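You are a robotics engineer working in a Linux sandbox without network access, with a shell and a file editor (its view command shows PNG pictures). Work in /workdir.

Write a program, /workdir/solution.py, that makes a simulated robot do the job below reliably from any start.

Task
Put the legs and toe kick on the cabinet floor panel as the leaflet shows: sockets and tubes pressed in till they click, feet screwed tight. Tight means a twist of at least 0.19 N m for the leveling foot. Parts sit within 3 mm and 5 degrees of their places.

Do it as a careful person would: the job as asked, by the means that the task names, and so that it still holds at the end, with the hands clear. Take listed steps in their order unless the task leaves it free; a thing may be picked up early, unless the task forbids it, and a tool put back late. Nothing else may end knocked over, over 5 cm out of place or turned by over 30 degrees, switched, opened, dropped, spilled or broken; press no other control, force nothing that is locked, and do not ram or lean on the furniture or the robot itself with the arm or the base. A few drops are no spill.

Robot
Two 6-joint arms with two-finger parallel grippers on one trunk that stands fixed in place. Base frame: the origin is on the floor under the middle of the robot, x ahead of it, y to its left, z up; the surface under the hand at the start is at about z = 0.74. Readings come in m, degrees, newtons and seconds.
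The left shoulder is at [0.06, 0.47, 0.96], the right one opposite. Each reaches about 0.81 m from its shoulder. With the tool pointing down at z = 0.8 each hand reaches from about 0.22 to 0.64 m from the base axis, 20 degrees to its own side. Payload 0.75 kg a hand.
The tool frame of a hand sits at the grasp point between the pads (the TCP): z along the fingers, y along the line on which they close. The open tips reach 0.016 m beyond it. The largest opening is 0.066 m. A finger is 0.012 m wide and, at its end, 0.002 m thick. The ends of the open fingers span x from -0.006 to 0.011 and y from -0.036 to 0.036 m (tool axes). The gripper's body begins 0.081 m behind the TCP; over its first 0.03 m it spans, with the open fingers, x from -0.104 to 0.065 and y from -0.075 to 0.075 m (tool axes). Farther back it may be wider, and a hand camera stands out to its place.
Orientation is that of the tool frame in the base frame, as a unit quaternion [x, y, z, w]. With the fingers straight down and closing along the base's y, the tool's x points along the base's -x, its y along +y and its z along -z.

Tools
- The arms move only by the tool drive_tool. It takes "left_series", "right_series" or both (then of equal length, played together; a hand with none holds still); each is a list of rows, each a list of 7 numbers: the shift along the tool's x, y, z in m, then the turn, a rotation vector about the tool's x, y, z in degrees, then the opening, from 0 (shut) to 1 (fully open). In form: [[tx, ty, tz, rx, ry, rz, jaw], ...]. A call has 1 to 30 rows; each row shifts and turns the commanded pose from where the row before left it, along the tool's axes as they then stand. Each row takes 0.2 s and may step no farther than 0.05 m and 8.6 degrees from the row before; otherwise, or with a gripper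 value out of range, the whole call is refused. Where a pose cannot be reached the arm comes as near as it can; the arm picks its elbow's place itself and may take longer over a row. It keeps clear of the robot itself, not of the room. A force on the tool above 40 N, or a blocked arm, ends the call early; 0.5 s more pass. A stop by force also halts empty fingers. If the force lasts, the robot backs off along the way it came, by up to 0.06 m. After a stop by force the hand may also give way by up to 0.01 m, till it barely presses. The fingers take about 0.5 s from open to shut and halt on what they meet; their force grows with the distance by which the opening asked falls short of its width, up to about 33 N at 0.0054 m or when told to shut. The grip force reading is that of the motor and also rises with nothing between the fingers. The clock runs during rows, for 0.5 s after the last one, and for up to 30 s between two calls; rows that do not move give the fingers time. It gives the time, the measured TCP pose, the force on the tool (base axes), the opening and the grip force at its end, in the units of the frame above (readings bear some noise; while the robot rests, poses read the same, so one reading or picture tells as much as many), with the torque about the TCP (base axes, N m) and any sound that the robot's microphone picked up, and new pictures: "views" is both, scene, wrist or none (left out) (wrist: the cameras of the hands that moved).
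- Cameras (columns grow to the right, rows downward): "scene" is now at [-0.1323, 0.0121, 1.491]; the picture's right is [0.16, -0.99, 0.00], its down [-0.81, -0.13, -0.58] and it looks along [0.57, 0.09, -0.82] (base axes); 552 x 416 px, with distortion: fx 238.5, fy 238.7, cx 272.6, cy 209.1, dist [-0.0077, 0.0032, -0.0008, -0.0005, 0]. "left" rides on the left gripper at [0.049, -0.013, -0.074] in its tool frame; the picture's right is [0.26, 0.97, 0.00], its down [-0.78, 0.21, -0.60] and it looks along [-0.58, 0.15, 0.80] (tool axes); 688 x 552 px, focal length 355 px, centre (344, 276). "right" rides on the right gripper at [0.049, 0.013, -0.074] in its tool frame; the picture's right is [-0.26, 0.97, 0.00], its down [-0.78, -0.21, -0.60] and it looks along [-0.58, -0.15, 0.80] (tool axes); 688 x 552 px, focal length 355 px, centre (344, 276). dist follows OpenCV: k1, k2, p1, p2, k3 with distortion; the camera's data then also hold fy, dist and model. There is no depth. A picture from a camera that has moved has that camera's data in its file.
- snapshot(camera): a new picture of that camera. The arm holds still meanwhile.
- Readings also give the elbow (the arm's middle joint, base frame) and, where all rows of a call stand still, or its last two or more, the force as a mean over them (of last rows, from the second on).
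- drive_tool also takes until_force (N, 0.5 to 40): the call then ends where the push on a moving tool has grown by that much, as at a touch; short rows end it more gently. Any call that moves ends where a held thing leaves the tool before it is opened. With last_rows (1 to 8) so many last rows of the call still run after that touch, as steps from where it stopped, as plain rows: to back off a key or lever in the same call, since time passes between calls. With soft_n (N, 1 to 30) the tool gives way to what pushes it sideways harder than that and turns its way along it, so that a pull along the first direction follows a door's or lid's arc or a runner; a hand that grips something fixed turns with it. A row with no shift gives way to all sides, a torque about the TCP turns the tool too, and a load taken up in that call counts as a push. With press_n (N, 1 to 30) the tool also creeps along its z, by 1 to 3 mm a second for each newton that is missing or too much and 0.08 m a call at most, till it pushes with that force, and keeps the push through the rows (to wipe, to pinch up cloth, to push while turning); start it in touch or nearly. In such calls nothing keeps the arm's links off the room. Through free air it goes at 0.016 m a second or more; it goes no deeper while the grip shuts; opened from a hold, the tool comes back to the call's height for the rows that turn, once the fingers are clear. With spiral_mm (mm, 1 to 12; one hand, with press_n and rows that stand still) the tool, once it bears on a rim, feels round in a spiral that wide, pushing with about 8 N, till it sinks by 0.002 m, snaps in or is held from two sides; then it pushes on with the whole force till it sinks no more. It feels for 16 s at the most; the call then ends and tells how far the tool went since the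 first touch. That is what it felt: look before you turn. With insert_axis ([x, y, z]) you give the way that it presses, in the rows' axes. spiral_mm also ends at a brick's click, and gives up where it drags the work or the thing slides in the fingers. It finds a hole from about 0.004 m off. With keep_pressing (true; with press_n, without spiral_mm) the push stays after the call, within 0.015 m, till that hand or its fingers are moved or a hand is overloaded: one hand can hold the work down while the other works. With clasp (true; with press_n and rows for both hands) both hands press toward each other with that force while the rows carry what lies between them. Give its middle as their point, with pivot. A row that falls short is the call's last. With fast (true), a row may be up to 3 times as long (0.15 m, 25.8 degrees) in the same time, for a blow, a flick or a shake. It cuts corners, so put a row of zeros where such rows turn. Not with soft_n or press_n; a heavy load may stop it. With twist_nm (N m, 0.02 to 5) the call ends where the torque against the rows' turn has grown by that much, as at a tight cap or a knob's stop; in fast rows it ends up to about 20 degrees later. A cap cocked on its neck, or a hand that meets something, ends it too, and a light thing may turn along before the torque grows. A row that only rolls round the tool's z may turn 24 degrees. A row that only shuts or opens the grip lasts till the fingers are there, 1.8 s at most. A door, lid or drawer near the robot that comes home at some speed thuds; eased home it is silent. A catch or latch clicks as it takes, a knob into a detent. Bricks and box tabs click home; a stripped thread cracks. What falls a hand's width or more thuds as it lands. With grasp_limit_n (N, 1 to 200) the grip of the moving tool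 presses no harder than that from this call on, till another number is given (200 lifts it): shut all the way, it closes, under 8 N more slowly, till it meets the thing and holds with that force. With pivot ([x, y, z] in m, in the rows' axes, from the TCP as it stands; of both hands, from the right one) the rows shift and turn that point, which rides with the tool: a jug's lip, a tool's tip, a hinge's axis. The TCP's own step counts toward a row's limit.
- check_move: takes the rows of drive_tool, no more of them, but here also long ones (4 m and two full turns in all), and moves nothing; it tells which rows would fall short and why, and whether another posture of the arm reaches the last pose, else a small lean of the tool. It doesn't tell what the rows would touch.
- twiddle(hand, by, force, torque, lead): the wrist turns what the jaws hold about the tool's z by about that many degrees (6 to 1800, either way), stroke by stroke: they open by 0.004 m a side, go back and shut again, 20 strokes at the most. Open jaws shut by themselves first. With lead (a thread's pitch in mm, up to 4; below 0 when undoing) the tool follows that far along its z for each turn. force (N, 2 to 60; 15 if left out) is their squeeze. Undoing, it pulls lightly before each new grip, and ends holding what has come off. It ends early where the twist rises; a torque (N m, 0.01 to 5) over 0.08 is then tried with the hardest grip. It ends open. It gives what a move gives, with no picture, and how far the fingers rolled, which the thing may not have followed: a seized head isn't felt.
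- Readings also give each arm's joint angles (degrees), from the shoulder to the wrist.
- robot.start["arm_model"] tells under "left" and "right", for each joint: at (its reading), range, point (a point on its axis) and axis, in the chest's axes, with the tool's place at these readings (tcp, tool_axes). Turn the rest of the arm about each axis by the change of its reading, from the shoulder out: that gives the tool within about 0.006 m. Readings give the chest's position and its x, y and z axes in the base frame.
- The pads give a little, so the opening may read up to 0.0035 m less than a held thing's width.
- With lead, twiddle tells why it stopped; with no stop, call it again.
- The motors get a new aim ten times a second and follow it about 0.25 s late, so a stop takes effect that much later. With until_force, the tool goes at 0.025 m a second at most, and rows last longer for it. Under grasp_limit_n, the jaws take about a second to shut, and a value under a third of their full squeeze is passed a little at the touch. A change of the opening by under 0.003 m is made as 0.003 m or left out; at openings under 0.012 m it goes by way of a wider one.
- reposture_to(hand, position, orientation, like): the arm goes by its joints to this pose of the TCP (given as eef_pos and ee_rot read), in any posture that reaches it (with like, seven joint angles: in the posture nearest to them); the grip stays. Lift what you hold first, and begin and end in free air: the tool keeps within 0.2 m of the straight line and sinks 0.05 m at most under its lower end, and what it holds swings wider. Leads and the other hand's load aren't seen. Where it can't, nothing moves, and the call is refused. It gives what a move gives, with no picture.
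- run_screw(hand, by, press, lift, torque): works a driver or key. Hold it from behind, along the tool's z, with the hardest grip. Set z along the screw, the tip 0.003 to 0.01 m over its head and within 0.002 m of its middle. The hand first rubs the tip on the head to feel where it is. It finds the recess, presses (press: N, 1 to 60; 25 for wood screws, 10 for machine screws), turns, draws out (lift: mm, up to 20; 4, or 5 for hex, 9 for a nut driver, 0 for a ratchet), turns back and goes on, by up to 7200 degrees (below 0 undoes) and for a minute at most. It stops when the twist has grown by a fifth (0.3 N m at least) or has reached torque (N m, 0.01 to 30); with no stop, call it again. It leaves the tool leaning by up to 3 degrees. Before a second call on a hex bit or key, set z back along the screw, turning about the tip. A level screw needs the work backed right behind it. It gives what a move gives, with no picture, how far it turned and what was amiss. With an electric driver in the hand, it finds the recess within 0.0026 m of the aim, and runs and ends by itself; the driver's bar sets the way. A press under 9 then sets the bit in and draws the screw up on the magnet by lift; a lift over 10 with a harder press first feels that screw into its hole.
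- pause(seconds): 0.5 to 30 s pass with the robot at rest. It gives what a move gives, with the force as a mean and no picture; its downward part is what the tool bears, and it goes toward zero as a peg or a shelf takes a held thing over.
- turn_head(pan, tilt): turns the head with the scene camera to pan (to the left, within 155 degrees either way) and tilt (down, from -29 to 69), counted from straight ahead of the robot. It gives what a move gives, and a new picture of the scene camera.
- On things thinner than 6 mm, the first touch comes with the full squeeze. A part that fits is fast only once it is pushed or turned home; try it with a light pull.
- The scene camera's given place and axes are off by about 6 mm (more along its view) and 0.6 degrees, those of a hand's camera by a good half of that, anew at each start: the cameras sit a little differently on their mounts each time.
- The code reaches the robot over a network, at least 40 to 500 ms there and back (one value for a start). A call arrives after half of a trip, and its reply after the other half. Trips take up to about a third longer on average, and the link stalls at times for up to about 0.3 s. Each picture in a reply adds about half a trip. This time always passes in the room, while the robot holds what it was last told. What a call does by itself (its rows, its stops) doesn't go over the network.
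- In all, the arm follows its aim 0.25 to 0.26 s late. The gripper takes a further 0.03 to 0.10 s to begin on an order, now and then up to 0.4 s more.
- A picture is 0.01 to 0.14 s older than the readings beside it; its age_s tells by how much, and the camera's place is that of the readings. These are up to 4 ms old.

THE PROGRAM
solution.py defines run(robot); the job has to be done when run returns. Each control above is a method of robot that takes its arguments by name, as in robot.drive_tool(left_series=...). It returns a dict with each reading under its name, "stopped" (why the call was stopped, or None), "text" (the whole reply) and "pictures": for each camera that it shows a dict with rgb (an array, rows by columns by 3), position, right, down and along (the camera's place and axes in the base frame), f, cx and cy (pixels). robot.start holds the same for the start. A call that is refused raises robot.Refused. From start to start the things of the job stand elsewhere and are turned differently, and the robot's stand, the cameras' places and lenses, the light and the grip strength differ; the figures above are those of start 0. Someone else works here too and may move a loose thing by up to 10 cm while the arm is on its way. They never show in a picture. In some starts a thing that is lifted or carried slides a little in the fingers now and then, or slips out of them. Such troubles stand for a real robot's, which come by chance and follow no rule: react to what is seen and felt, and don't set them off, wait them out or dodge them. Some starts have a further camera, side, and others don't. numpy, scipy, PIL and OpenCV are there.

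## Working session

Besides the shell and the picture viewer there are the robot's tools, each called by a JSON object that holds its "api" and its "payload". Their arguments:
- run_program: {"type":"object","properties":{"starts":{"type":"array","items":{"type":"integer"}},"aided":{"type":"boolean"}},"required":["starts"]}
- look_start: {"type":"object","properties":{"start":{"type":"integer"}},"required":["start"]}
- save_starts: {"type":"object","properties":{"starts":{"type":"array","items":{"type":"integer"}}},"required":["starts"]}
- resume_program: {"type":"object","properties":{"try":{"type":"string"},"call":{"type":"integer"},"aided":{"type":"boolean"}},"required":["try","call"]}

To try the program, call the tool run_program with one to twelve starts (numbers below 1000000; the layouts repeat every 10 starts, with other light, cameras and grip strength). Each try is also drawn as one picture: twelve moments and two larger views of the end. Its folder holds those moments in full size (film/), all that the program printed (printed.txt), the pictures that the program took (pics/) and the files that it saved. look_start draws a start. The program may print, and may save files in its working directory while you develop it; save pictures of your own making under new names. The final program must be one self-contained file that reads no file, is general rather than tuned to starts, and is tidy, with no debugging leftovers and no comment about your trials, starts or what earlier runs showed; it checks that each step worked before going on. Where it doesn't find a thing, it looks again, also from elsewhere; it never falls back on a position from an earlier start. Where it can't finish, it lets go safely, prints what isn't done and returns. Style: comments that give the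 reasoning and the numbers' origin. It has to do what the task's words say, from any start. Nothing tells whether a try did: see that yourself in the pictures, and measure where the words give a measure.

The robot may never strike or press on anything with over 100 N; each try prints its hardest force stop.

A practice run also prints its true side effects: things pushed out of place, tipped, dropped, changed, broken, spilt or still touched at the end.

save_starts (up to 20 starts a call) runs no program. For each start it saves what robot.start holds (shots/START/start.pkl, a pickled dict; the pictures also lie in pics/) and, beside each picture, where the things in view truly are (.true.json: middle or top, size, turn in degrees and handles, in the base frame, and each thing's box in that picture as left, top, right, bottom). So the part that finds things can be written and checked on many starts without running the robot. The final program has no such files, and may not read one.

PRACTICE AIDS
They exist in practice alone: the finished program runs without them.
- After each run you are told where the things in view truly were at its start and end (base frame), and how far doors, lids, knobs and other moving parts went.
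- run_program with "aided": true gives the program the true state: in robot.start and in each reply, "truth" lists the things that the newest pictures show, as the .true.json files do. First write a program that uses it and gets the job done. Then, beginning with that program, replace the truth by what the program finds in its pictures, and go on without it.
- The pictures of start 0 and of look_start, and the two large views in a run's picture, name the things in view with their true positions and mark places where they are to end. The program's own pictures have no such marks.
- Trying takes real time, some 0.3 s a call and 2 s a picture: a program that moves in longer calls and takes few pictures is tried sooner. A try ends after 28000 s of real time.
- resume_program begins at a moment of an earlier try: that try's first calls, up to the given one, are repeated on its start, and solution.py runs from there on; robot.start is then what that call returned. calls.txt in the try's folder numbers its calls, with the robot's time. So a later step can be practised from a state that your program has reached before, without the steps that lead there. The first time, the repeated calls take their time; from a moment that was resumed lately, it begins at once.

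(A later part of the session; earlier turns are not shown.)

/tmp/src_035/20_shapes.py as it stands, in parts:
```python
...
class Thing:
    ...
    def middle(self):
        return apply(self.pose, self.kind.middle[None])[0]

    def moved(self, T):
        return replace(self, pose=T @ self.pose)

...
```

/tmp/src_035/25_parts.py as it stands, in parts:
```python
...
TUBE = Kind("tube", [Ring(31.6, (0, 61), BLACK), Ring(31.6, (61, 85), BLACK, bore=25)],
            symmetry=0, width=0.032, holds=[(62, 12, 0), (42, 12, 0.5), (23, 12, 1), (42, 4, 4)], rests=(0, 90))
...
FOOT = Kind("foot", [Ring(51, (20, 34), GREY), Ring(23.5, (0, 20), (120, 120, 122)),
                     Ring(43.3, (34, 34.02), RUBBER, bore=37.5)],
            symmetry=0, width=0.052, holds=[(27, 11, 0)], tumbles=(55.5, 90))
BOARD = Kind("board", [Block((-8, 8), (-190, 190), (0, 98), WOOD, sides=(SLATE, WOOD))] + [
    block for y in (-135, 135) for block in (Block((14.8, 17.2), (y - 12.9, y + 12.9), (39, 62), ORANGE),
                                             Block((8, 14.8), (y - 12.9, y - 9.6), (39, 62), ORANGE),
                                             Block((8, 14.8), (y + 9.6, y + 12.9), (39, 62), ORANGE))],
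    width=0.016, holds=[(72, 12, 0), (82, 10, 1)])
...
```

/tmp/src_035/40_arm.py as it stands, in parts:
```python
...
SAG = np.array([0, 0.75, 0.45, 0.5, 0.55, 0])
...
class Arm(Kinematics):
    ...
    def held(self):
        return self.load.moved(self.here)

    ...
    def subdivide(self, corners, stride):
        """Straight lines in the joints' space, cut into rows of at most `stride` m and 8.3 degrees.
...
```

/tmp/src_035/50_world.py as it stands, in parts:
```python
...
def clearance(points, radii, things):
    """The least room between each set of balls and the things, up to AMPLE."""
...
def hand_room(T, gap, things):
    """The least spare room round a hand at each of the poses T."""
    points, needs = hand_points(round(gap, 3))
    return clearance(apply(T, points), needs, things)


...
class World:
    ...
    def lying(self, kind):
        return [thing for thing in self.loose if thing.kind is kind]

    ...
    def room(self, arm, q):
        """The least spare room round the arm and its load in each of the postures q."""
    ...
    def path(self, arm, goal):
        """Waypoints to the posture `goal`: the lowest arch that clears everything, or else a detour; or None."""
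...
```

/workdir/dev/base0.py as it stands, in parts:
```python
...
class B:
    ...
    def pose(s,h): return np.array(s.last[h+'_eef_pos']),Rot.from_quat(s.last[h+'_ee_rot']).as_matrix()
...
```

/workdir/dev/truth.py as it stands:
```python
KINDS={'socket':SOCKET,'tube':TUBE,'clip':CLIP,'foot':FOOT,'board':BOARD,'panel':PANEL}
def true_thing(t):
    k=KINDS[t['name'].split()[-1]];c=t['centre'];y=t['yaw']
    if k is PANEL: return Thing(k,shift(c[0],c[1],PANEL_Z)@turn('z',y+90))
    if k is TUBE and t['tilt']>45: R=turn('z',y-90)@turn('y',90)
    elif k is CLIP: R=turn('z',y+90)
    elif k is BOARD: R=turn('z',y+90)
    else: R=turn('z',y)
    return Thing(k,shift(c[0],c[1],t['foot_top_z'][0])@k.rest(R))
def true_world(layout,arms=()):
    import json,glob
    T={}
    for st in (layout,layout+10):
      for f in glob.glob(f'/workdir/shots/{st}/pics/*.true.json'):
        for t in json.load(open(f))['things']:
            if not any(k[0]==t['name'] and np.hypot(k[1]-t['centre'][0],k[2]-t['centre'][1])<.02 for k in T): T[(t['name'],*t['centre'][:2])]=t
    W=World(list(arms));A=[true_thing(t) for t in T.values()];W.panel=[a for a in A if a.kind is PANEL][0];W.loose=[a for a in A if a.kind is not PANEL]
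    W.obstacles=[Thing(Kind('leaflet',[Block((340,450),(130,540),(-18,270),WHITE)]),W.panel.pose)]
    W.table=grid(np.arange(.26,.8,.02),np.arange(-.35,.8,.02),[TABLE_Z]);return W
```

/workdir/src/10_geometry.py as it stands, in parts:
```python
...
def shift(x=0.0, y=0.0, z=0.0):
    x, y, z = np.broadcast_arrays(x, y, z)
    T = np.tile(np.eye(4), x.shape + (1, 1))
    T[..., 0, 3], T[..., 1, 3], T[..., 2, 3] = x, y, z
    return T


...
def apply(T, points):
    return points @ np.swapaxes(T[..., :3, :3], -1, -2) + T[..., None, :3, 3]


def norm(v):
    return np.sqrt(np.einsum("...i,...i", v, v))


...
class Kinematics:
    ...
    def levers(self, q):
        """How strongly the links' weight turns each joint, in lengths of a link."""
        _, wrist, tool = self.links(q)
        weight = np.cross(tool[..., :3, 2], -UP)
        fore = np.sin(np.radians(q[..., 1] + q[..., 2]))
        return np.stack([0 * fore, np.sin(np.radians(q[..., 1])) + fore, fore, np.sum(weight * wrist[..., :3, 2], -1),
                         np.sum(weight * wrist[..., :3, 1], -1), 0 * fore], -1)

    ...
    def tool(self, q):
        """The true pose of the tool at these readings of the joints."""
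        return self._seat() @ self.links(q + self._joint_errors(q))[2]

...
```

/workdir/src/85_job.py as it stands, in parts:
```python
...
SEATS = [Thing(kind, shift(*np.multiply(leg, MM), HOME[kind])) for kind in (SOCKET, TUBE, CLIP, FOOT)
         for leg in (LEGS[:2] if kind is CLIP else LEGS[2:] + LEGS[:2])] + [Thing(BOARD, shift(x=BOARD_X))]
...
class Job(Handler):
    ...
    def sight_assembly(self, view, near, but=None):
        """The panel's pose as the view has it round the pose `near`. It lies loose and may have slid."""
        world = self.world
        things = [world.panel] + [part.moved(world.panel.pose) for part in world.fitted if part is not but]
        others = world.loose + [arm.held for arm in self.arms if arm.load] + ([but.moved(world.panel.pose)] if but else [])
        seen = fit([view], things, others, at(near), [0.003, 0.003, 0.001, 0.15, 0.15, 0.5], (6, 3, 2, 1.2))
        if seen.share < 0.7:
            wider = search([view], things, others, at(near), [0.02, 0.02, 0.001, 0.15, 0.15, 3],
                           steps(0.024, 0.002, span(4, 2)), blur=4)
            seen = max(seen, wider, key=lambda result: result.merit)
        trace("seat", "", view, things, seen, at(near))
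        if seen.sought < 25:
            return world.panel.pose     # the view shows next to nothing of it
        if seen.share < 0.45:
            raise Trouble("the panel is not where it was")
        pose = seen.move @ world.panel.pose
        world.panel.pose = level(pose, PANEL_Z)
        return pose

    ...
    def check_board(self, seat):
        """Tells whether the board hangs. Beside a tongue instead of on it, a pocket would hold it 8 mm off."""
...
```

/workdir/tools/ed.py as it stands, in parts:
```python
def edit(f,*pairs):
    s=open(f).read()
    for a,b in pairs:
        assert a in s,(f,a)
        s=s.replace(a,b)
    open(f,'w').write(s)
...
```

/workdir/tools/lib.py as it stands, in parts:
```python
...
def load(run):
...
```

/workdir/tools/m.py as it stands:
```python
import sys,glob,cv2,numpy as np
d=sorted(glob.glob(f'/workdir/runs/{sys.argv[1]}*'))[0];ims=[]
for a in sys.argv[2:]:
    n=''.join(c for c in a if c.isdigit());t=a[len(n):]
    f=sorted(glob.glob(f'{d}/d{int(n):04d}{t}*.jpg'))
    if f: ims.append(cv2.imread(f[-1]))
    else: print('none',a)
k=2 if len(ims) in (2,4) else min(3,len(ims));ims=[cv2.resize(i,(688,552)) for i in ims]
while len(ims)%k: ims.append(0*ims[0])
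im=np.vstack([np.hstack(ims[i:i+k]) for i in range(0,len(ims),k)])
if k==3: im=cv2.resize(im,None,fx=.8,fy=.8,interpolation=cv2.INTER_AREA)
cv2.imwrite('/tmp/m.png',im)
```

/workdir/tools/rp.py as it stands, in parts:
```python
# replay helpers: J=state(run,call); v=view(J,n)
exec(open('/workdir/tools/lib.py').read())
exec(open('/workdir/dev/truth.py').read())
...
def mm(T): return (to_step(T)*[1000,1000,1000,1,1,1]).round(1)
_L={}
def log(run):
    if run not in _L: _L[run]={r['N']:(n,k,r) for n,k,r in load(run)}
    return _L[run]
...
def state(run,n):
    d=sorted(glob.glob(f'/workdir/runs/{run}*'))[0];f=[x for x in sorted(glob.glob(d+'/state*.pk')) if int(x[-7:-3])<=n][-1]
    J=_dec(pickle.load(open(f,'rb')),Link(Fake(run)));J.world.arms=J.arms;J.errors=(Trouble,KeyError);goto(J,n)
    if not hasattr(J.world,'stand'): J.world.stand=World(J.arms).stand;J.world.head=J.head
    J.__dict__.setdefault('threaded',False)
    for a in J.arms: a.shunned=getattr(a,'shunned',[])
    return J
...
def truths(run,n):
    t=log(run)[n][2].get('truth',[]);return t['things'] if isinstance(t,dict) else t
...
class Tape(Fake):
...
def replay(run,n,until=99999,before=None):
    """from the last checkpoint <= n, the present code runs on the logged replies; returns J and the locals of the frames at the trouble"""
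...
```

View /tmp/m.png

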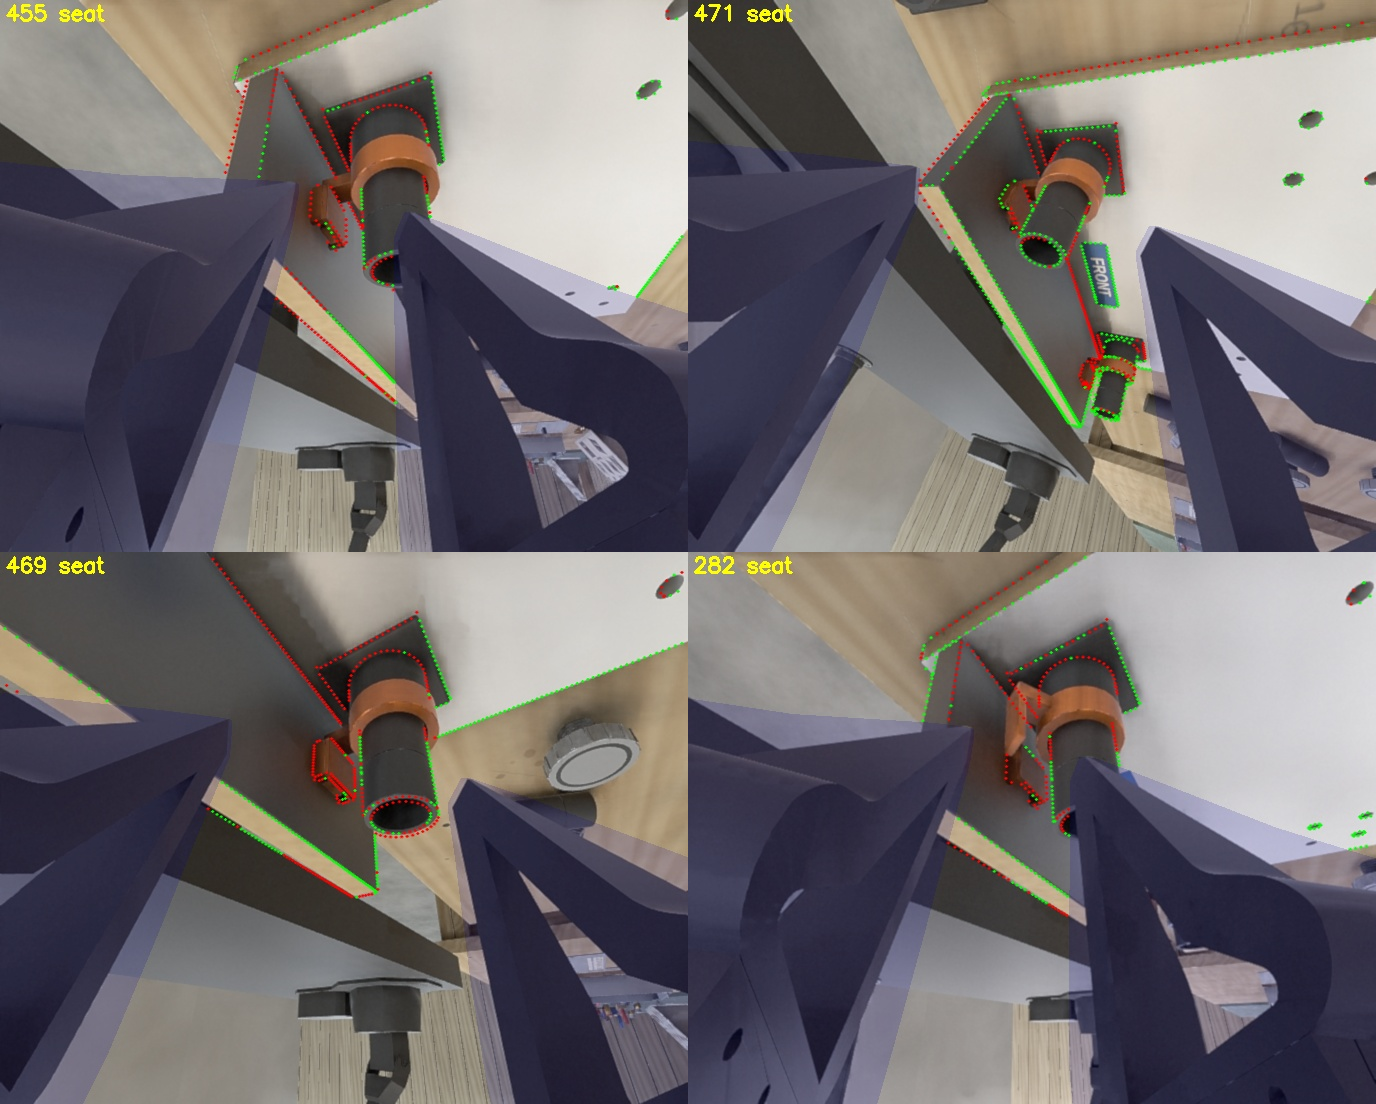

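```bash
cd /workdir && grep -n "^class Thing" -B1 -A10 src/20_shapes.py && grep -n "sight_part(\|sight_assembly(" src/*.py | cut -c1-150 && cat > /tmp/e3.py <<'EOF'
import sys; sys.path.insert(0,'/workdir/tools')
from ed import *
edit('src/85_job.py',
 ('''        things = [world.panel] + [part.moved(world.panel.pose) for part in world.fitted if part is not but]
        others = world.loose + [arm.held for arm in self.arms if arm.load] + ([but.moved(world.panel.pose)] if but else [])
''','''        # The board has some play on the panel, so it serves as no landmark.
        unsure = [part for part in world.fitted if part is but or part.kind is BOARD]
        things = [world.panel] + [part.moved(world.panel.pose) for part in world.fitted if part not in unsure]
        others = world.loose + [arm.held for arm in self.arms if arm.load] + [part.moved(world.panel.pose) for part in unsure]
'''))
EOF
python3 /tmp/e3.py; cat > /tmp/t36.py <<'EOF'
exec(open('/workdir/tools/rp.py').read())
import re
SEATS[:]=[SEATS[i] for i in (2,3,6,7,8,9,14)]
def trace(*w):
    if w[0]=='seat': print('seat %.2f n%d'%(w[4].share,w[4].found),end=' ')
    if w[0]=='pocket': print(w[1:],end=' | ')
for s in range(150,156):
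    run=f'036_start{s}';txt=open(f'/workdir/runs/{run}/out.txt').read();print(s)
    for n in [int(m) for m in re.findall(r'\[(\d+) \d+s\] board misses',txt)]:
        n0=[int(x[-7:-3]) for x in sorted(glob.glob(f'/workdir/runs/{run}/state*.pk')) if int(x[-7:-3])<n][-1]
        J=state(run,n0);R=Tape(run);R.n=n0;R.until=9999;J.link.robot=R
        try: print('->',J.check_board(SEATS[6]))
        except (Trouble,Stop) as e: print('X',e)
    _L.clear()
EOF
python3 /tmp/t36.py 2>&1 | sed 's/np.[a-z]*[0-9]*//g'; grep -n "foot" runs/036_start154/out.txt | head -20 | cut -c1-140
```

```text
123-@dataclass(eq=False)
124:class Thing:
125-    kind: Kind
126-    pose: np.ndarray
127-    evidence: float = 0.0   # that a tube's ends are the right way round
128-
129-    @property
130-    def middle(self):
131-        return apply(self.pose, self.kind.middle[None])[0]
132-
133-    def moved(self, T):
134-        return replace(self, pose=T @ self.pose)
src/85_job.py:51:    def sight_assembly(self, view, near, but=None):
src/85_job.py:70:    def sight_part(self, view, part):
src/85_job.py:73:        panel = self.sight_assembly(view, world.panel.pose @ part.pose, but=part)
src/85_job.py:101:            if view and self.sight_part(view, part) is not None:
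src/85_job.py:146:            goal = self.sight_assembly(self.bring(arm, goal, HOVER[arm.load.kind] + rise), goal) @ place
src/85_job.py:172:                goal = self.sight_assembly(self.inspect(arm), goal) @ place
src/85_job.py:224:        pose = self.sight_part(arm.look(), part)
src/85_job.py:255:        pose = self.sight_part(arm.look(), foot)
src/85_job.py:316:            if self.sight_part(arm.look(), foot) is None:
src/85_job.py:336:        pose = self.sight_part(arm.look(), foot)
src/85_job.py:399:            pose = self.sight_part(arm.look(), clip)
src/85_job.py:426:            self.sight_assembly(arm.look(), world.panel.pose @ seat.pose)
src/85_job.py:469:                panel = self.sight_assembly(view, world.panel.pose @ clip.pose, but=clip)
150
seat 0.81 n209 (-1, (0), (0.31)) | seat 0.76 n182 (-1, (-4), (0.3)) | -> True
151
seat 0.84 n222 (-1, (-4), (0.32)) | seat 0.64 n136 (-1, (0), (0.29)) | -> True
152
seat 0.73 n158 (-1, (0), (0.25)) | seat 0.63 n128 (-1, (-56), (0.99)) | -> False
seat 0.78 n166 (-1, (-4), (0.32)) | seat 0.70 n149 (-1, (-4), (0.31)) | -> True
153
seat 0.89 n278 (-1, (4), (-0.06)) | seat 0.70 n145 (1, (52), (1.0)) | -> False
seat 0.71 n146 (-1, (4), (0.26)) | seat 0.76 n189 (-1, (0), (0.23)) | -> True
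154
seat 0.80 n206 (-1, (0), (0.25)) | seat 0.66 n157 (-1, (128), (0.53)) | -> False
seat 0.80 n212 (-1, (0), (0.28)) | seat 0.66 n155 (-1, (-4), (0.31)) | -> True
seat 0.79 n210 (-1, (0), (0.25)) | seat 0.72 n314 (-1, (-8), (0.27)) | -> True
155
seat 0.90 n368 (-1, (-52), (0.93)) | -> False
seat 0.88 n359 (-1, (-4), (0.31)) | seat 0.77 n267 (-1, (-8), (0.31)) | -> True
37:[45 126s] identify foot share 0.99 n 205 [-1.7 -1.8  1.7  0.  -0.   0. ]
44:[53 149s] identify foot share 0.94 n 177 [ 1.1 -1.2  1.3  0.   0.   0. ]
45:[53 149s] identify foot share 0.95 n 157 [-0.4 -0.8  0.9  0.   0.1  0. ]
46:[55 154s] identify foot share 0.93 n 157 [-0.6  0.2  0.6  0.   0.   0. ]
411:[459 820s] forgotten foot [ 0.3694 -0.1893  0.757 ]
413:[461 828s] identify foot share 0.51 n 22 [ 1.6  2.9 -0.  -0.   0.  -0.3]
415:[463 834s] identify foot share 0.90 n 158 [-0.7  3.   0.5 -0.  -0.4 -6.8]
417:[464 834s]    tipped [('leveling foot', [0.408, -0.178, 0.759], 55)] missing []
```

```bash
cd /workdir && cat > /tmp/t154.py <<'EOF'
exec(open('/workdir/tools/rp.py').read())
run='036_start154';L=log(run);last=None
for n in sorted(L):
    T=truths(run,n) if 'truth' in L[n][2] else []
    f=[(t['name'].split()[-1],t['centre'],t['tilt']) for t in T if norm(np.array(t['centre'][:2])-[.39,-.2])<.11]
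    k=str([x for x in f if x[0]=='foot'])
    if k!='[]' and k!=last: print(n,L[n][0],f,'R',np.round(L[n][2]['right_eef_pos'],3));last=k
EOF
python3 /tmp/t154.py | cut -c1-260; awk -F'[][ ]' '$2>=125 && $2<=175' runs/036_start154/out.txt | grep -vE "wiggle|push|over|seat" | cut -c1-130 | head -40
```

```text
0 start [('foot', [0.375, -0.191, 0.757], 0), ('tube', [0.398, -0.106, 0.755], 90), ('tube', [0.391, -0.293, 0.755], 90)] R [ 0.335 -0.112  1.045]
207 drive_tool [('foot', [0.408, -0.178, 0.759], 55), ('tube', [0.398, -0.106, 0.755], 90)] R [ 0.319 -0.022  0.828]
[128 260s] part socket share 0.85 n 201 [ 0.   0.1 -0.  -0.2  0.3  0. ]
[128 260s] off [-0.2 -0.1  1.   1.3  0.  -0. ]
[128 260s] DONE the socket at the front left
[128 260s] checkpoint
[128 260s] == the tube at the front right right 9.7 False 0.0 tilts 30.0 60.0
[131 271s] take tube share 0.90 n 145 [ 1.5 -0.1 -3.  -0.  -0.1  0.4]
[131 271s] ends -3.0
[131 271s] TROUBLE the tube lies the other way round
[137 282s] panel [(72, 0.57), (260, 0.97)]
[137 282s] board 69 1.0 True
[138 282s]    tipped [] missing []
[138 282s] checkpoint
[138 282s] == the tube at the front right right 10.8 True 0.0 tilts 40.0 50.0
[140 289s] take tube share 0.04 n 6 [ 1.6  4.8  0.2  0.  -0.  -1. ]
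[140 289s] TROUBLE the tube is not where it was
[145 297s] panel [(72, 0.57), (260, 0.97)]
[145 297s] board 69 1.0 True
[147 305s] identify tube share 0.38 n 32 [ 0.3  0.8  0.1 -0.  -0.  13.8]
[149 310s] identify tube share 0.96 n 121 [ 1.7 -5.7 -1.7  0.1 -0.  -8.6]
[149 310s] ends -5.0
[150 310s]    tipped [] missing []
[150 310s] checkpoint
[150 310s] == the tube at the front right right 12.9 False 0.0 tilts 0.0 0.0
[153 323s] take tube share 0.95 n 185 [ 0.9 -0.5 -2.9 -0.   0.   0.3]
[153 323s] ends 5.5
[155 327s] at grasp [-0.8 -0.3  0.1  0.1  0.  -0.1] [0.2 0.9 1.2]
[156 329s] gripped 0.0285 [0.4 0.6 3.6]
[158 330s] held tube share 0.95 n 172 [ 1.9 -0.1  0.2  0.2  1.  -0. ]
[158 330s] ends 5.5
[160 333s] held tube share 0.94 n 173 [ 0.2  0.1  0.  -0.1  0.2  0. ]
[160 333s] ends 5.5
[162 336s] down [ 0.1  0.   0.  -0.2  0.1  0.2] [-4.1 -3.   3.5]
[164 340s] checkpoint
[164 340s] == the tube at the front right right 8.7 True 0.0 tilts 40.0 50.0
[166 346s] take tube share 0.91 n 169 [-0.2  0.4 -2.7  0.   0.   0.4]
[166 346s] ends 5.5
[169 351s] at grasp [ 0.4 -0.6 -0.  -0.2 -0.1  0.3] [ 4.   0.9 -3.4]
[170 352s] gripped 0.03 [ 3.   0.4 -0.2]
[172 354s] held tube share 0.96 n 148 [-1.8 -0.3 -0.2  1.1  0.4 -0.1]
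[172 354s] ends 5.5
```

```bash
cd /workdir && awk -F'[][ ]' '$2>=175 && $2<=225' runs/036_start154/out.txt | grep -vE "wiggle|over|seat" | cut -c1-130 | head -50; cat > /tmp/t154.py <<'EOF'
exec(open('/workdir/tools/rp.py').read())
run='036_start154';L=log(run)
for n in range(186,212):
    r=L[n][2];T=truths(run,n) if 'truth' in r else []
    f=[(t['name'].split()[-1],t['centre'],t['tilt']) for t in T if norm(np.array(t['centre'][:2])-[.39,-.2])<.05]
    print(n,L[n][0][:5],np.round(r.get('right_eef_pos',0),3),r.get('right_ft_force'),r.get('heard',''),f,str(r.get('stopped') or '')[:40])
EOF
python3 /tmp/t154.py | cut -c1-200
```

```text
[180 369s] straight [-0.6  0.   5.2  0.1  0.5  0.3] [-1.6 -1.9  2.8]
[181 371s] push 12 [0.3436 0.0939 0.8307] [-1.2 -1.2 14.4]  None
[182 373s] push 18 [0.3435 0.0946 0.8295] [ 1.8  4.6 21.2] snap None
[185 379s] checkpoint
[186 379s] part tube share 0.93 n 104 [-0.1 -0.1 -0.1  0.1 -0.2 -0. ]
[186 379s] off [ 0.  -0.1 -0.1  0.2  0.  -0. ]
[186 379s] DONE the tube at the front right
[186 379s] checkpoint
[186 379s] == the tube at the front left right 12.7 False 0.0 tilts 10.0 10.0
[188 383s] take tube share 0.97 n 182 [-0.2 -0.7 -1.7 -0.1  0.  -0.1]
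[188 383s] ends 5.5
[190 387s] at grasp [ 0.1  1.1 -0.1  0.1  0.2 -0.1] [-0.2  0.5  2.5]
[191 388s] gripped 0.0291 [1.  1.8 8.5]
[193 390s] held tube share 0.95 n 174 [ 0.9 -0.1 -0.3 -1.6  0.8  0.4]
[193 390s] ends 5.0
[195 393s] held tube share 0.96 n 172 [ 1.3 -0.   0.  -0.1  0.2  0. ]
[195 393s] ends 5.5
[197 397s] down [0.1 0.5 0.3 0.3 0.1 0.3] [-1.9  1.2  7.6]
[199 400s] checkpoint
[199 400s] == the tube at the front left right 8.3 False 0.0 tilts 40.0 50.0
[201 407s] take tube share 0.94 n 187 [ 0.1 -0.6 -2.1 -0.1 -0.1 -0.2]
[201 407s] ends 5.5
[203 411s] at grasp [-0.1 -0.   0.4 -0.4 -0.  -0.1] [ 1.6 -2.4  5.9]
[204 412s] gripped 0.0297 [-1.  -2.7  4.3]
[206 413s] held tube share 0.95 n 165 [-1.9 -0.1 -0.1  1.9 -0.8  0.6]
[206 413s] ends 5.5
[208 419s] held tube share 0.81 n 97 [ 17.5  -0.4   4.2  -7.1 -35.2  13.3]
[208 419s] ends 7.1
[210 423s] held tube share 0.94 n 148 [-0.4  0.7  0.  -0.8 -0.4 -0.1]
[210 423s] ends 8.5
[212 427s] down [ 0.3 -0.3 -0.3 -0.4 -0.1 -0.3] [0.1 0.1 5.4]
[214 431s] checkpoint
[214 431s] == the tube at the front left left 0.1 True 0.0 tilts 0.0 0.0
[217 443s] take tube share 0.81 n 122 [ 0.2 -0.1  0.3 -0.2 -0.2  0. ]
[217 443s] ends 7.2
[219 447s] at grasp [ 0.5  0.1  0.6 -0.2 -0.1 -0.1] [-0.7 -0.1  0.8]
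[220 448s] gripped 0.03 [-0.7 -0.7  4.2]
[222 450s] held tube share 0.88 n 151 [ 0.3  0.  -0.3  0.2 -0.4  0. ]
[222 450s] ends 8.1
[224 454s] held tube share 0.77 n 87 [ 0.1 -0.  -2.2 -0.1 -0.1 -0. ]
[224 454s] ends 8.5
186 snaps 0 None  [('foot', [0.375, -0.191, 0.757], 0)] 
187 drive [ 0.288 -0.155  0.818] [2.5, 3.9, -2.3]  [('foot', [0.375, -0.191, 0.757], 0)] 
188 snaps 0 None  [('foot', [0.375, -0.191, 0.757], 0)] 
189 drive [ 0.28  -0.164  0.768] [0.6, -0.4, 1.8]  [('foot', [0.375, -0.191, 0.757], 0)] 
190 drive [ 0.279 -0.165  0.757] [-0.2, 0.5, 2.5]  [('foot', [0.375, -0.191, 0.757], 0)] 
191 drive [ 0.279 -0.165  0.756] [1.0, 1.8, 8.5]  [('foot', [0.375, -0.191, 0.757], 0)] 
192 drive [ 0.28  -0.166  0.78 ] [-0.4, 1.5, -2.8]  [('foot', [0.375, -0.191, 0.757], 0)] 
193 snaps 0 None  [('foot', [0.375, -0.191, 0.757], 0)] 
194 drive [ 0.375 -0.288  0.79 ] [0.9, 1.0, 0.9]  [('foot', [0.375, -0.191, 0.757], 0)] 
195 snaps 0 None  [('foot', [0.375, -0.191, 0.757], 0)] 
196 drive [ 0.378 -0.288  0.764] [-2.9, -1.5, 2.1]  [('foot', [0.375, -0.191, 0.757], 0)] 
197 drive [ 0.378 -0.288  0.757] [-1.9, 1.2, 7.6]  [('foot', [0.375, -0.191, 0.757], 0)] 
198 drive [ 0.378 -0.288  0.757] [0.3, -0.7, 0.2]  [('foot', [0.375, -0.191, 0.757], 0)] 
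199 drive [ 0.372 -0.283  0.814] [-1.7, -0.6, -3.2]  [('foot', [0.375, -0.191, 0.757], 0)] 
200 drive [ 0.408 -0.326  0.8  ] [-0.3, -0.2, 2.3]  [('foot', [0.375, -0.191, 0.757], 0)] 
201 snaps 0 None  [('foot', [0.375, -0.191, 0.757], 0)] 
202 drive [ 0.387 -0.309  0.758] [1.1, -0.7, 1.7]  [('foot', [0.375, -0.191, 0.757], 0)] 
203 drive [ 0.381 -0.301  0.75 ] [1.6, -2.4, 5.9]  [('foot', [0.375, -0.191, 0.757], 0)] 
204 drive [ 0.38  -0.302  0.75 ] [-1.0, -2.7, 4.3]  [('foot', [0.375, -0.191, 0.757], 0)] 
205 drive [ 0.378 -0.3    0.773] [4.2, 1.1, -3.5]  [('foot', [0.375, -0.191, 0.757], 0)] 
206 snaps 0 None  [('foot', [0.375, -0.191, 0.757], 0)] 
207 drive [ 0.319 -0.022  0.828] [0.8, 1.2, 1.3]  [('foot', [0.408, -0.178, 0.759], 55)] 
208 snaps 0 None  [('foot', [0.408, -0.178, 0.759], 55)] 
209 drive [ 0.33  -0.029  0.838] [0.2, 1.2, -3.7]  [('foot', [0.408, -0.178, 0.759], 55)] 
210 snaps 0 None  [('foot', [0.408, -0.178, 0.759], 55)] 
211 drive [ 0.33  -0.028  0.821] [-2.2, -3.3, 0.5]  [('foot', [0.408, -0.178, 0.759], 55)] 
```

```bash
cd /workdir && sed -n 98,156p src/50_world.py; sed -n 110,185p src/40_arm.py
```

```text
    def room(self, arm, q):
        """The least spare room round the arm and its load in each of the postures q."""
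        things, T = self.things(), arm.tool(q)
        for other in self.arms:
            if other is not arm:
                things += bulk(other) + ([other.held] if other.load else [])
        elbow, wrist, _ = arm.links(q)
        forearm = np.linspace(elbow[..., :3, 3], wrist[..., :3, 3], 7, axis=-2)
        gap = arm.load.kind.width if arm.load else arm.opening
        rooms = [hand_room(T, gap, things), table_room(T, gap), clearance(forearm, 0.045, things)]
        if arm.load:
            points = apply(T @ arm.load.pose, arm.load.kind.outline)
            rooms += [clearance(points, 0, things), points[..., 2].min(-1) - TABLE_Z]
        return np.min(rooms, 0)

    def margin(self, arm, corners):
        """The least room along straight lines through these postures. Near its ends a way may be as tight as they are."""
        path = np.array([corners[0], *arm.subdivide(np.array(corners), 0.012)])
        way = np.cumsum([0, *norm(np.diff(arm.links(path)[2][:, :3, 3], axis=0))])
        room, slack = self.room(arm, path), arm.slack(path)
        room = np.where(slack > min(slack[0], slack[-1], 3) - 2, room, -1)
        return room[room < np.minimum(room[0] + 0.15 * way, room[-1] + 0.15 * (way[-1] - way)) - 0.002].min(initial=AMPLE)

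    def path(self, arm, goal):
        """Waypoints to the posture `goal`: the lowest arch that clears everything, or else a detour; or None."""
        def raised(q, lift, drawn_in=0.0):
            T = arm.links(q)[2]
            inward = unit((arm.shoulder - T[:3, 3]) * [1, 1, 0])
            offsets = lift * UP + np.outer(drawn_in + lift * np.array([0, 0.1, 0.25, 0.5, 0.8]), inward)
            options = arm.solve(shift(*offsets.T) @ T)
            return next((option for option in options if arm.slack(option) > min(arm.slack(q), 3) - 1), q)

        def exits(q):
            """Postures in the open, scattered above q, to which the straight way is free."""
            x, y, z, roll = np.random.default_rng(0).uniform([-0.25, -0.2, 0.02, -60], [0.05, 0.2, 0.3, 60], (100, 4)).T
            options = arm.solve(shift(x, y, z) @ arm.links(q)[2] @ turn("z", roll))
            return [option for option in options[arm.slack(options) > 3]
                    if self.room(arm, option[None])[0] > 0.015 and self.margin(arm, [q, option]) > max(widest, 0.004)]

        def ways():
            for drawn_in in (0, 0.04):
                for lifts in sorted(grid(*[[0, 0.03, 0.06, 0.1, 0.15, 0.22]] * 2), key=lambda pair: pair.sum() + pair.max()):
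                    yield [raised(q, lift, drawn_in) for q, lift in zip((arm.q, goal), lifts) if lift]
            # A long load may have to be drawn in, or turned before or after the swing.
            for lift, drawn_in, swing, roll in grid([0.12, 0.2], [0, 0.07, 0.14], [0.5, 0, 1], [0.5, 0, 1]):
                between = arm.q + np.array([swing] * 5 + [roll]) * (goal - arm.q)
                yield [raised(arm.q, lift), raised(between, lift, drawn_in), raised(goal, lift)]
            if widest < 0.008:
                yield from sorted(product(exits(arm.q), exits(goal)), key=lambda pair: norm(pair[1] - pair[0]))[:150]

        widest, best = 0.002, None
        for corners in ways():
            margin = self.margin(arm, [arm.q, *corners, goal])
            # The arm cuts corners by about a centimetre, unless it halts at them.
            if margin > 0.015:
                return [*corners, goal]
            if margin > widest:
                widest, best = margin, [q for q in corners for _ in range(3)] + [goal]
        return best
        for first in range(0, len(rows), 30):
            reply = self.link.call("drive_tool", **{self.side + "_series": rows[first:first + 30]}, **options)
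            stopped = reply["stopped"] or next((reply[key] for key in reply if "out of reach" in key), None)
            if stopped or "press_n" in options:
                self.rebase(self.read_pose(reply))
                return stopped
        self.aim = aims[-1]
        return None

    def subdivide(self, corners, stride):
        """Straight lines in the joints' space, cut into rows of at most `stride` m and 8.3 degrees.

        The force is reckoned from the motors, so speeding up reads as a push, the more so
        with the elbow stretched. Rows are therefore shorter there, and at the start."""
        path, shares, way = [], np.linspace(0, 1, 41), 0.0
        for a, b in zip(corners[:-1], corners[1:]):
            q = a + shares[:, None] * (b - a)
            poses = self.links(q)[2]
            steps = to_step(inv(poses[:-1]) @ poses[1:])
            ways = way + np.cumsum(norm(steps[:, :3]))
            longest = np.minimum(np.clip(0.0009 * (q[1:, 2] - 15), 0.012, 0.04), np.minimum(0.012 + 0.6 * ways, stride))
            bends = np.abs(np.diff(q[:, 2])) / np.maximum(0.15 * (q[1:, 2] - 11), 1)
            rows = np.cumsum([0, *np.max([norm(steps[:, :3]) / longest, norm(steps[:, 3:]) / 8.3, bends], 0) + 1e-9])
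            path += list(a + np.interp(np.linspace(0, rows[-1], int(rows[-1]) + 2)[1:], rows, shares)[:, None] * (b - a))
            way = ways[-1]

    def _commanded(self):
        joints = self.solve(self.aim)
        return joints if np.isfinite(joints).all() else self.q

    def move(self, waypoints, stride=0.04, exact=False, **options):
        """Bring the joints' readings through the waypoints, allowing for sag and friction.

        With `exact`, the present difference from the servo model is carried along."""
        corners = np.array([self.q, *waypoints])
        start = self._commanded()
        offset = (start - self.q + SAG * self.levers(self.q) - self.play) * exact
        commands, play = [start], self.play
        for a, b in zip(corners[:-1], corners[1:]):
            # A joint is left alone if its move would shift the tool by under 0.4 mm.
            play = np.where(np.abs(b - a) > [0.04, 0.04, 0.06, 0.15, 0.1, 0.3], np.sign(b - a) * self.band(b), play)
            # The friction band is crossed first, so that all joints set off together.
            commands += [q + offset - SAG * self.levers(q) + play for q in (a, b)[len(commands) > 1 or not exact:]]
        return self.command(self.subdivide(np.array(commands), stride), **options)

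    def follow(self, poses, stride=0.012, **options):
        """Take the tool through poses that begin where it is."""
        path = self.joints(poses)
        if not np.all(self.slack(path) > -8):
            return "out of reach"
        return self.move(path[1:] - path[0] + self.q, stride, **options)

    def slide(self, T, stride=0.012, **options):
        """Move the tool in a straight line to T."""
        here = self.here
        step = to_step(inv(here) @ T)
        shares = np.linspace(0, 1, int(max(norm(step[:3]) / 0.03, norm(step[3:]) / 10)) + 2)
        return self.follow(here @ from_step(shares[:, None] * step), stride, **options)

    def back_off(self, distance=BACK_OFF):
        """Draw back along the fingers, as far as the arm reaches."""
        poses = self.here @ shift(z=-np.linspace(0, distance, 7))
        reached = np.cumprod(self.slack(self.joints(poses)) > -7).sum()
        return self.slide(poses[max(reached, 3) - 1], 0.02)

    def roll(self, degrees, **options):
        """Turn the last joint alone; such rows may be 24 degrees long."""
        count = int(abs(degrees) / 23.5) + 1
        return self.command(np.linspace(0, 1, count + 1)[1:, None] * [0, 0, 0, 0, 0, degrees] + self._commanded(), **options)

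    def settle(self, T, tolerance=0.0008, tries=3):
        """Slide to T, and correct until the readings agree."""
        for _ in range(tries):
            stopped = self.slide(T, exact=True)
            miss = to_step(inv(T) @ self.here)
```

```bash
cd /workdir && cat > /tmp/t154.py <<'EOF'
exec(open('/workdir/tools/rp.py').read())
SEATS[:]=[SEATS[i] for i in (2,3,6,7,8,9,14)]
run='036_start154'
J,F=replay(run,199,until=206)
arm=J.arms[1];W=J.world;way=F['travel']['way'];print(np.round(way));print('q',arm.q.round())
foot=min(W.lying(FOOT),key=lambda t:norm(t.middle[:2]-[.375,-.19]));print(foot.middle,[t.middle.round(3) for t in W.loose])
js=np.reshape(F['command']['joints'],(-1,6))
for q in js:
    T=arm.tool(q) if 0 else arm.tool(q-SAG*arm.levers(q));p=apply(T@arm.load.pose,TUBE.outline)
    print(T[:3,3].round(3),'low %.3f'%p[:,2].min(),'tube-foot %.3f'%clearance(p,0,[foot]),'hand %.3f'%hand_room(T[None],.03,[foot])[0],'room %.3f'%W.room(arm,q[None])[0])
EOF
python3 /tmp/t154.py | cut -c1-400
```

```text
ended at 206 Stop('end') ['advance', 'relocate', 'set_down', 'bring', 'travel', 'move', 'command', 'call', 'f']
[[  12.   33.  105.   32.   70.   37.]
 [  44.   40.   81.   52.   69. -116.]
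 [  44.   43.   81.   53.   67. -119.]]
q [ 12.  37. 104.  33.  67.  35.]
[ 0.3694 -0.1893  0.757 ] [array([0.654, 0.174, 0.789]), array([0.477, 0.657, 0.756]), array([0.49 , 0.502, 0.759]), array([0.582, 0.489, 0.756]), array([0.292, 0.502, 0.759]), array([ 0.432, -0.026,  0.757]), array([ 0.394, -0.104,  0.753]), array([ 0.561, -0.155,  0.756]), array([ 0.567, -0.243,  0.757]), array([ 0.666, -0.18 ,  0.757]), array([ 0.369, -0.189,  0.757])]
[ 0.382 -0.295  0.807] low 0.791 tube-foot 0.016 hand 0.016 room 0.016
[ 0.38  -0.296  0.825] low 0.808 tube-foot 0.016 hand 0.016 room 0.016
[ 0.383 -0.284  0.826] low 0.810 tube-foot 0.016 hand 0.016 room 0.016
[ 0.385 -0.271  0.828] low 0.811 tube-foot 0.016 hand 0.016 room 0.016
[ 0.387 -0.259  0.83 ] low 0.812 tube-foot 0.016 hand 0.016 room 0.016
[ 0.388 -0.246  0.832] low 0.812 tube-foot 0.016 hand 0.016 room 0.016
[ 0.388 -0.233  0.834] low 0.811 tube-foot 0.016 hand 0.016 room 0.016
[ 0.388 -0.22   0.837] low 0.810 tube-foot 0.016 hand 0.016 room 0.016
[ 0.388 -0.207  0.839] low 0.808 tube-foot 0.016 hand 0.016 room 0.016
[ 0.387 -0.194  0.841] low 0.807 tube-foot 0.016 hand 0.016 room 0.016
[ 0.386 -0.181  0.844] low 0.805 tube-foot 0.016 hand 0.016 room 0.016
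[ 0.384 -0.168  0.847] low 0.804 tube-foot 0.016 hand 0.016 room 0.016
[ 0.382 -0.154  0.85 ] low 0.803 tube-foot 0.016 hand 0.016 room 0.016
[ 0.379 -0.141  0.852] low 0.802 tube-foot 0.016 hand 0.016 room 0.016
[ 0.376 -0.128  0.856] low 0.801 tube-foot 0.016 hand 0.016 room 0.016
[ 0.372 -0.115  0.859] low 0.801 tube-foot 0.016 hand 0.016 room 0.016
[ 0.367 -0.101  0.862] low 0.801 tube-foot 0.016 hand 0.016 room 0.016
[ 0.362 -0.088  0.865] low 0.801 tube-foot 0.016 hand 0.016 room 0.016
[ 0.357 -0.075  0.869] low 0.803 tube-foot 0.016 hand 0.016 room 0.016
[ 0.351 -0.062  0.872] low 0.805 tube-foot 0.016 hand 0.016 room 0.016
[ 0.345 -0.049  0.876] low 0.808 tube-foot 0.016 hand 0.016 room 0.016
[ 0.338 -0.037  0.88 ] low 0.811 tube-foot 0.016 hand 0.016 room 0.016
[ 0.33  -0.024  0.883] low 0.816 tube-foot 0.016 hand 0.016 room 0.016
[ 0.322 -0.012  0.887] low 0.820 tube-foot 0.016 hand 0.016 room 0.016
[ 0.32  -0.014  0.854] low 0.787 tube-foot 0.016 hand 0.016 room 0.016
```

```bash
cd /workdir && cat > /tmp/t154.py <<'EOF'
exec(open('/workdir/tools/rp.py').read())
SEATS[:]=[SEATS[i] for i in (2,3,6,7,8,9,14)]
run='036_start154'
J,F=replay(run,199,until=206)
arm=J.arms[1];W=J.world;way=F['travel']['way']
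foot=min(W.lying(FOOT),key=lambda t:norm(t.middle[:2]-[.375,-.19]));true=replace(foot,pose=shift(.375,-.191,foot.pose[2,3]));print(foot.pose.round(3),mm(arm.load.pose))
js=arm.subdivide(np.array([arm.q,*way]),.012)
for q in js[:16]:
    T=arm.tool(q);p=apply(T@arm.load.pose,TUBE.outline)
    print(T[:3,3].round(3),'low %.3f'%p[:,2].min(),p[p[:,2].argmin(),:2].round(3),'tube-foot %.3f %.3f'%(clearance(p,0,[foot]),clearance(p,0,[true])),'hand %.3f'%hand_room(T[None],.03,[true])[0],'room %.3f'%W.room(arm,q[None])[0])
L=log(run);print(np.round(L[207][1]['right_series'],3)[:6]);print(L[207][2]['text'][:600])
for n in (206,208):
    print(n,[(t['centre'],t['tilt'],t['yaw']) for t in truths(run,n) if 'tube' in t['name']])
print(arm.held.middle)
EOF
python3 /tmp/t154.py | cut -c1-700; python3 tools/m.py 036_start154 206held 208held
```

```text
ended at 206 Stop('end') ['advance', 'relocate', 'set_down', 'bring', 'travel', 'move', 'command', 'call', 'f']
[[ 1.    -0.     0.     0.369]
 [ 0.     1.     0.    -0.189]
 [ 0.     0.     1.     0.74 ]
 [ 0.     0.     0.     1.   ]] [  51.2    1.9   42.3    0.4 -130.7    2.4]
[ 0.374 -0.297  0.788] low 0.773 [ 0.329 -0.249] tube-foot 0.016 0.016 hand 0.016 room 0.016
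[ 0.374 -0.297  0.798] low 0.783 [ 0.329 -0.249] tube-foot 0.016 0.016 hand 0.016 room 0.016
[ 0.374 -0.297  0.808] low 0.793 [ 0.329 -0.249] tube-foot 0.016 0.016 hand 0.016 room 0.016
[ 0.376 -0.286  0.809] low 0.794 [ 0.327 -0.241] tube-foot 0.016 0.016 hand 0.016 room 0.016
[ 0.378 -0.274  0.811] low 0.795 [ 0.326 -0.234] tube-foot 0.016 0.016 hand 0.016 room 0.016
[ 0.38  -0.262  0.812] low 0.796 [ 0.324 -0.227] tube-foot 0.016 0.016 hand 0.016 room 0.016
[ 0.381 -0.251  0.814] low 0.796 [ 0.323 -0.22 ] tube-foot 0.016 0.016 hand 0.016 room 0.016
[ 0.382 -0.239  0.816] low 0.795 [ 0.318 -0.224] tube-foot 0.016 0.016 hand 0.016 room 0.016
[ 0.382 -0.227  0.818] low 0.794 [ 0.319 -0.217] tube-foot 0.016 0.016 hand 0.016 room 0.016
[ 0.382 -0.216  0.82 ] low 0.793 [ 0.319 -0.21 ] tube-foot 0.016 0.016 hand 0.016 room 0.016
[ 0.381 -0.204  0.822] low 0.791 [ 0.32  -0.203] tube-foot 0.016 0.016 hand 0.016 room 0.016
[ 0.38  -0.192  0.824] low 0.790 [ 0.322 -0.195] tube-foot 0.016 0.016 hand 0.016 room 0.016
[ 0.379 -0.181  0.826] low 0.788 [ 0.323 -0.186] tube-foot 0.016 0.016 hand 0.016 room 0.016
[ 0.377 -0.169  0.829] low 0.787 [ 0.324 -0.177] tube-foot 0.016 0.016 hand 0.016 room 0.016
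[ 0.375 -0.158  0.831] low 0.785 [ 0.326 -0.168] tube-foot 0.016 0.016 hand 0.016 room 0.016
[ 0.373 -0.146  0.833] low 0.784 [ 0.327 -0.158] tube-foot 0.016 0.016 hand 0.016 room 0.016
[[ 0.007 -0.    -0.009  0.017  0.028  0.11   0.   ]
 [ 0.011 -0.001 -0.013  0.056  0.01   0.184  0.   ]
 [ 0.006  0.01   0.003 -0.301  0.067 -8.259  0.   ]
 [ 0.005  0.011  0.003 -0.31   0.061 -8.259  0.   ]
 [ 0.004  0.012  0.004 -0.322  0.055 -8.258  0.   ]
 [ 0.003  0.012  0.004 -0.337  0.046 -8.258  0.   ]]
time: 419.3
left_eef_pos: [0.2063, 0.6802, 1.1111]
left_ee_rot: [-0.465, 0.881, 0.038, 0.076]
left_ft_force: [-0.4, 0.3, 0.1]
left_wrist_torque: [0.0, -0.04, -0.02]
left_finger_gap: 0.0657
left_grasp_force: 0.0
left_joint angles: [-55.3, -25.1, 0.0, 105.4, 0.2, 90.0, 0.3]
left_elbow: [0.018, 0.41, 1.2571]
right_eef_pos: [0.3193, -0.0221, 0.8283]
right_ee_rot: [0.849, -0.345, -0.362, -0.169]
right_ft_force: [0.8, 1.2, 1.3]
right_wrist_torque: [-0.04, 0.04, 0.0]
right_finger_gap: 0.0276
right_grasp_force: 32.9
right_joint angles: [43.5, 43.4, 0.0, 81.7, 52.9, 66.5, -119.8]
right_elbow: [0.241, -
206 [([0.365, -0.282, 0.78], 90, -137.0), ([0.567, -0.157, 0.755], 90, 52.0), ([0.398, -0.106, 0.755], 90, 71.0), ([0.349, 0.091, 0.806], 0, -162.0)]
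208 [([0.306, -0.004, 0.817], 35, 107.0), ([0.567, -0.157, 0.755], 90, 52.0), ([0.398, -0.106, 0.755], 90, 71.0), ([0.349, 0.091, 0.806], 0, -162.0)]
[ 0.3577 -0.2798  0.7788]
```

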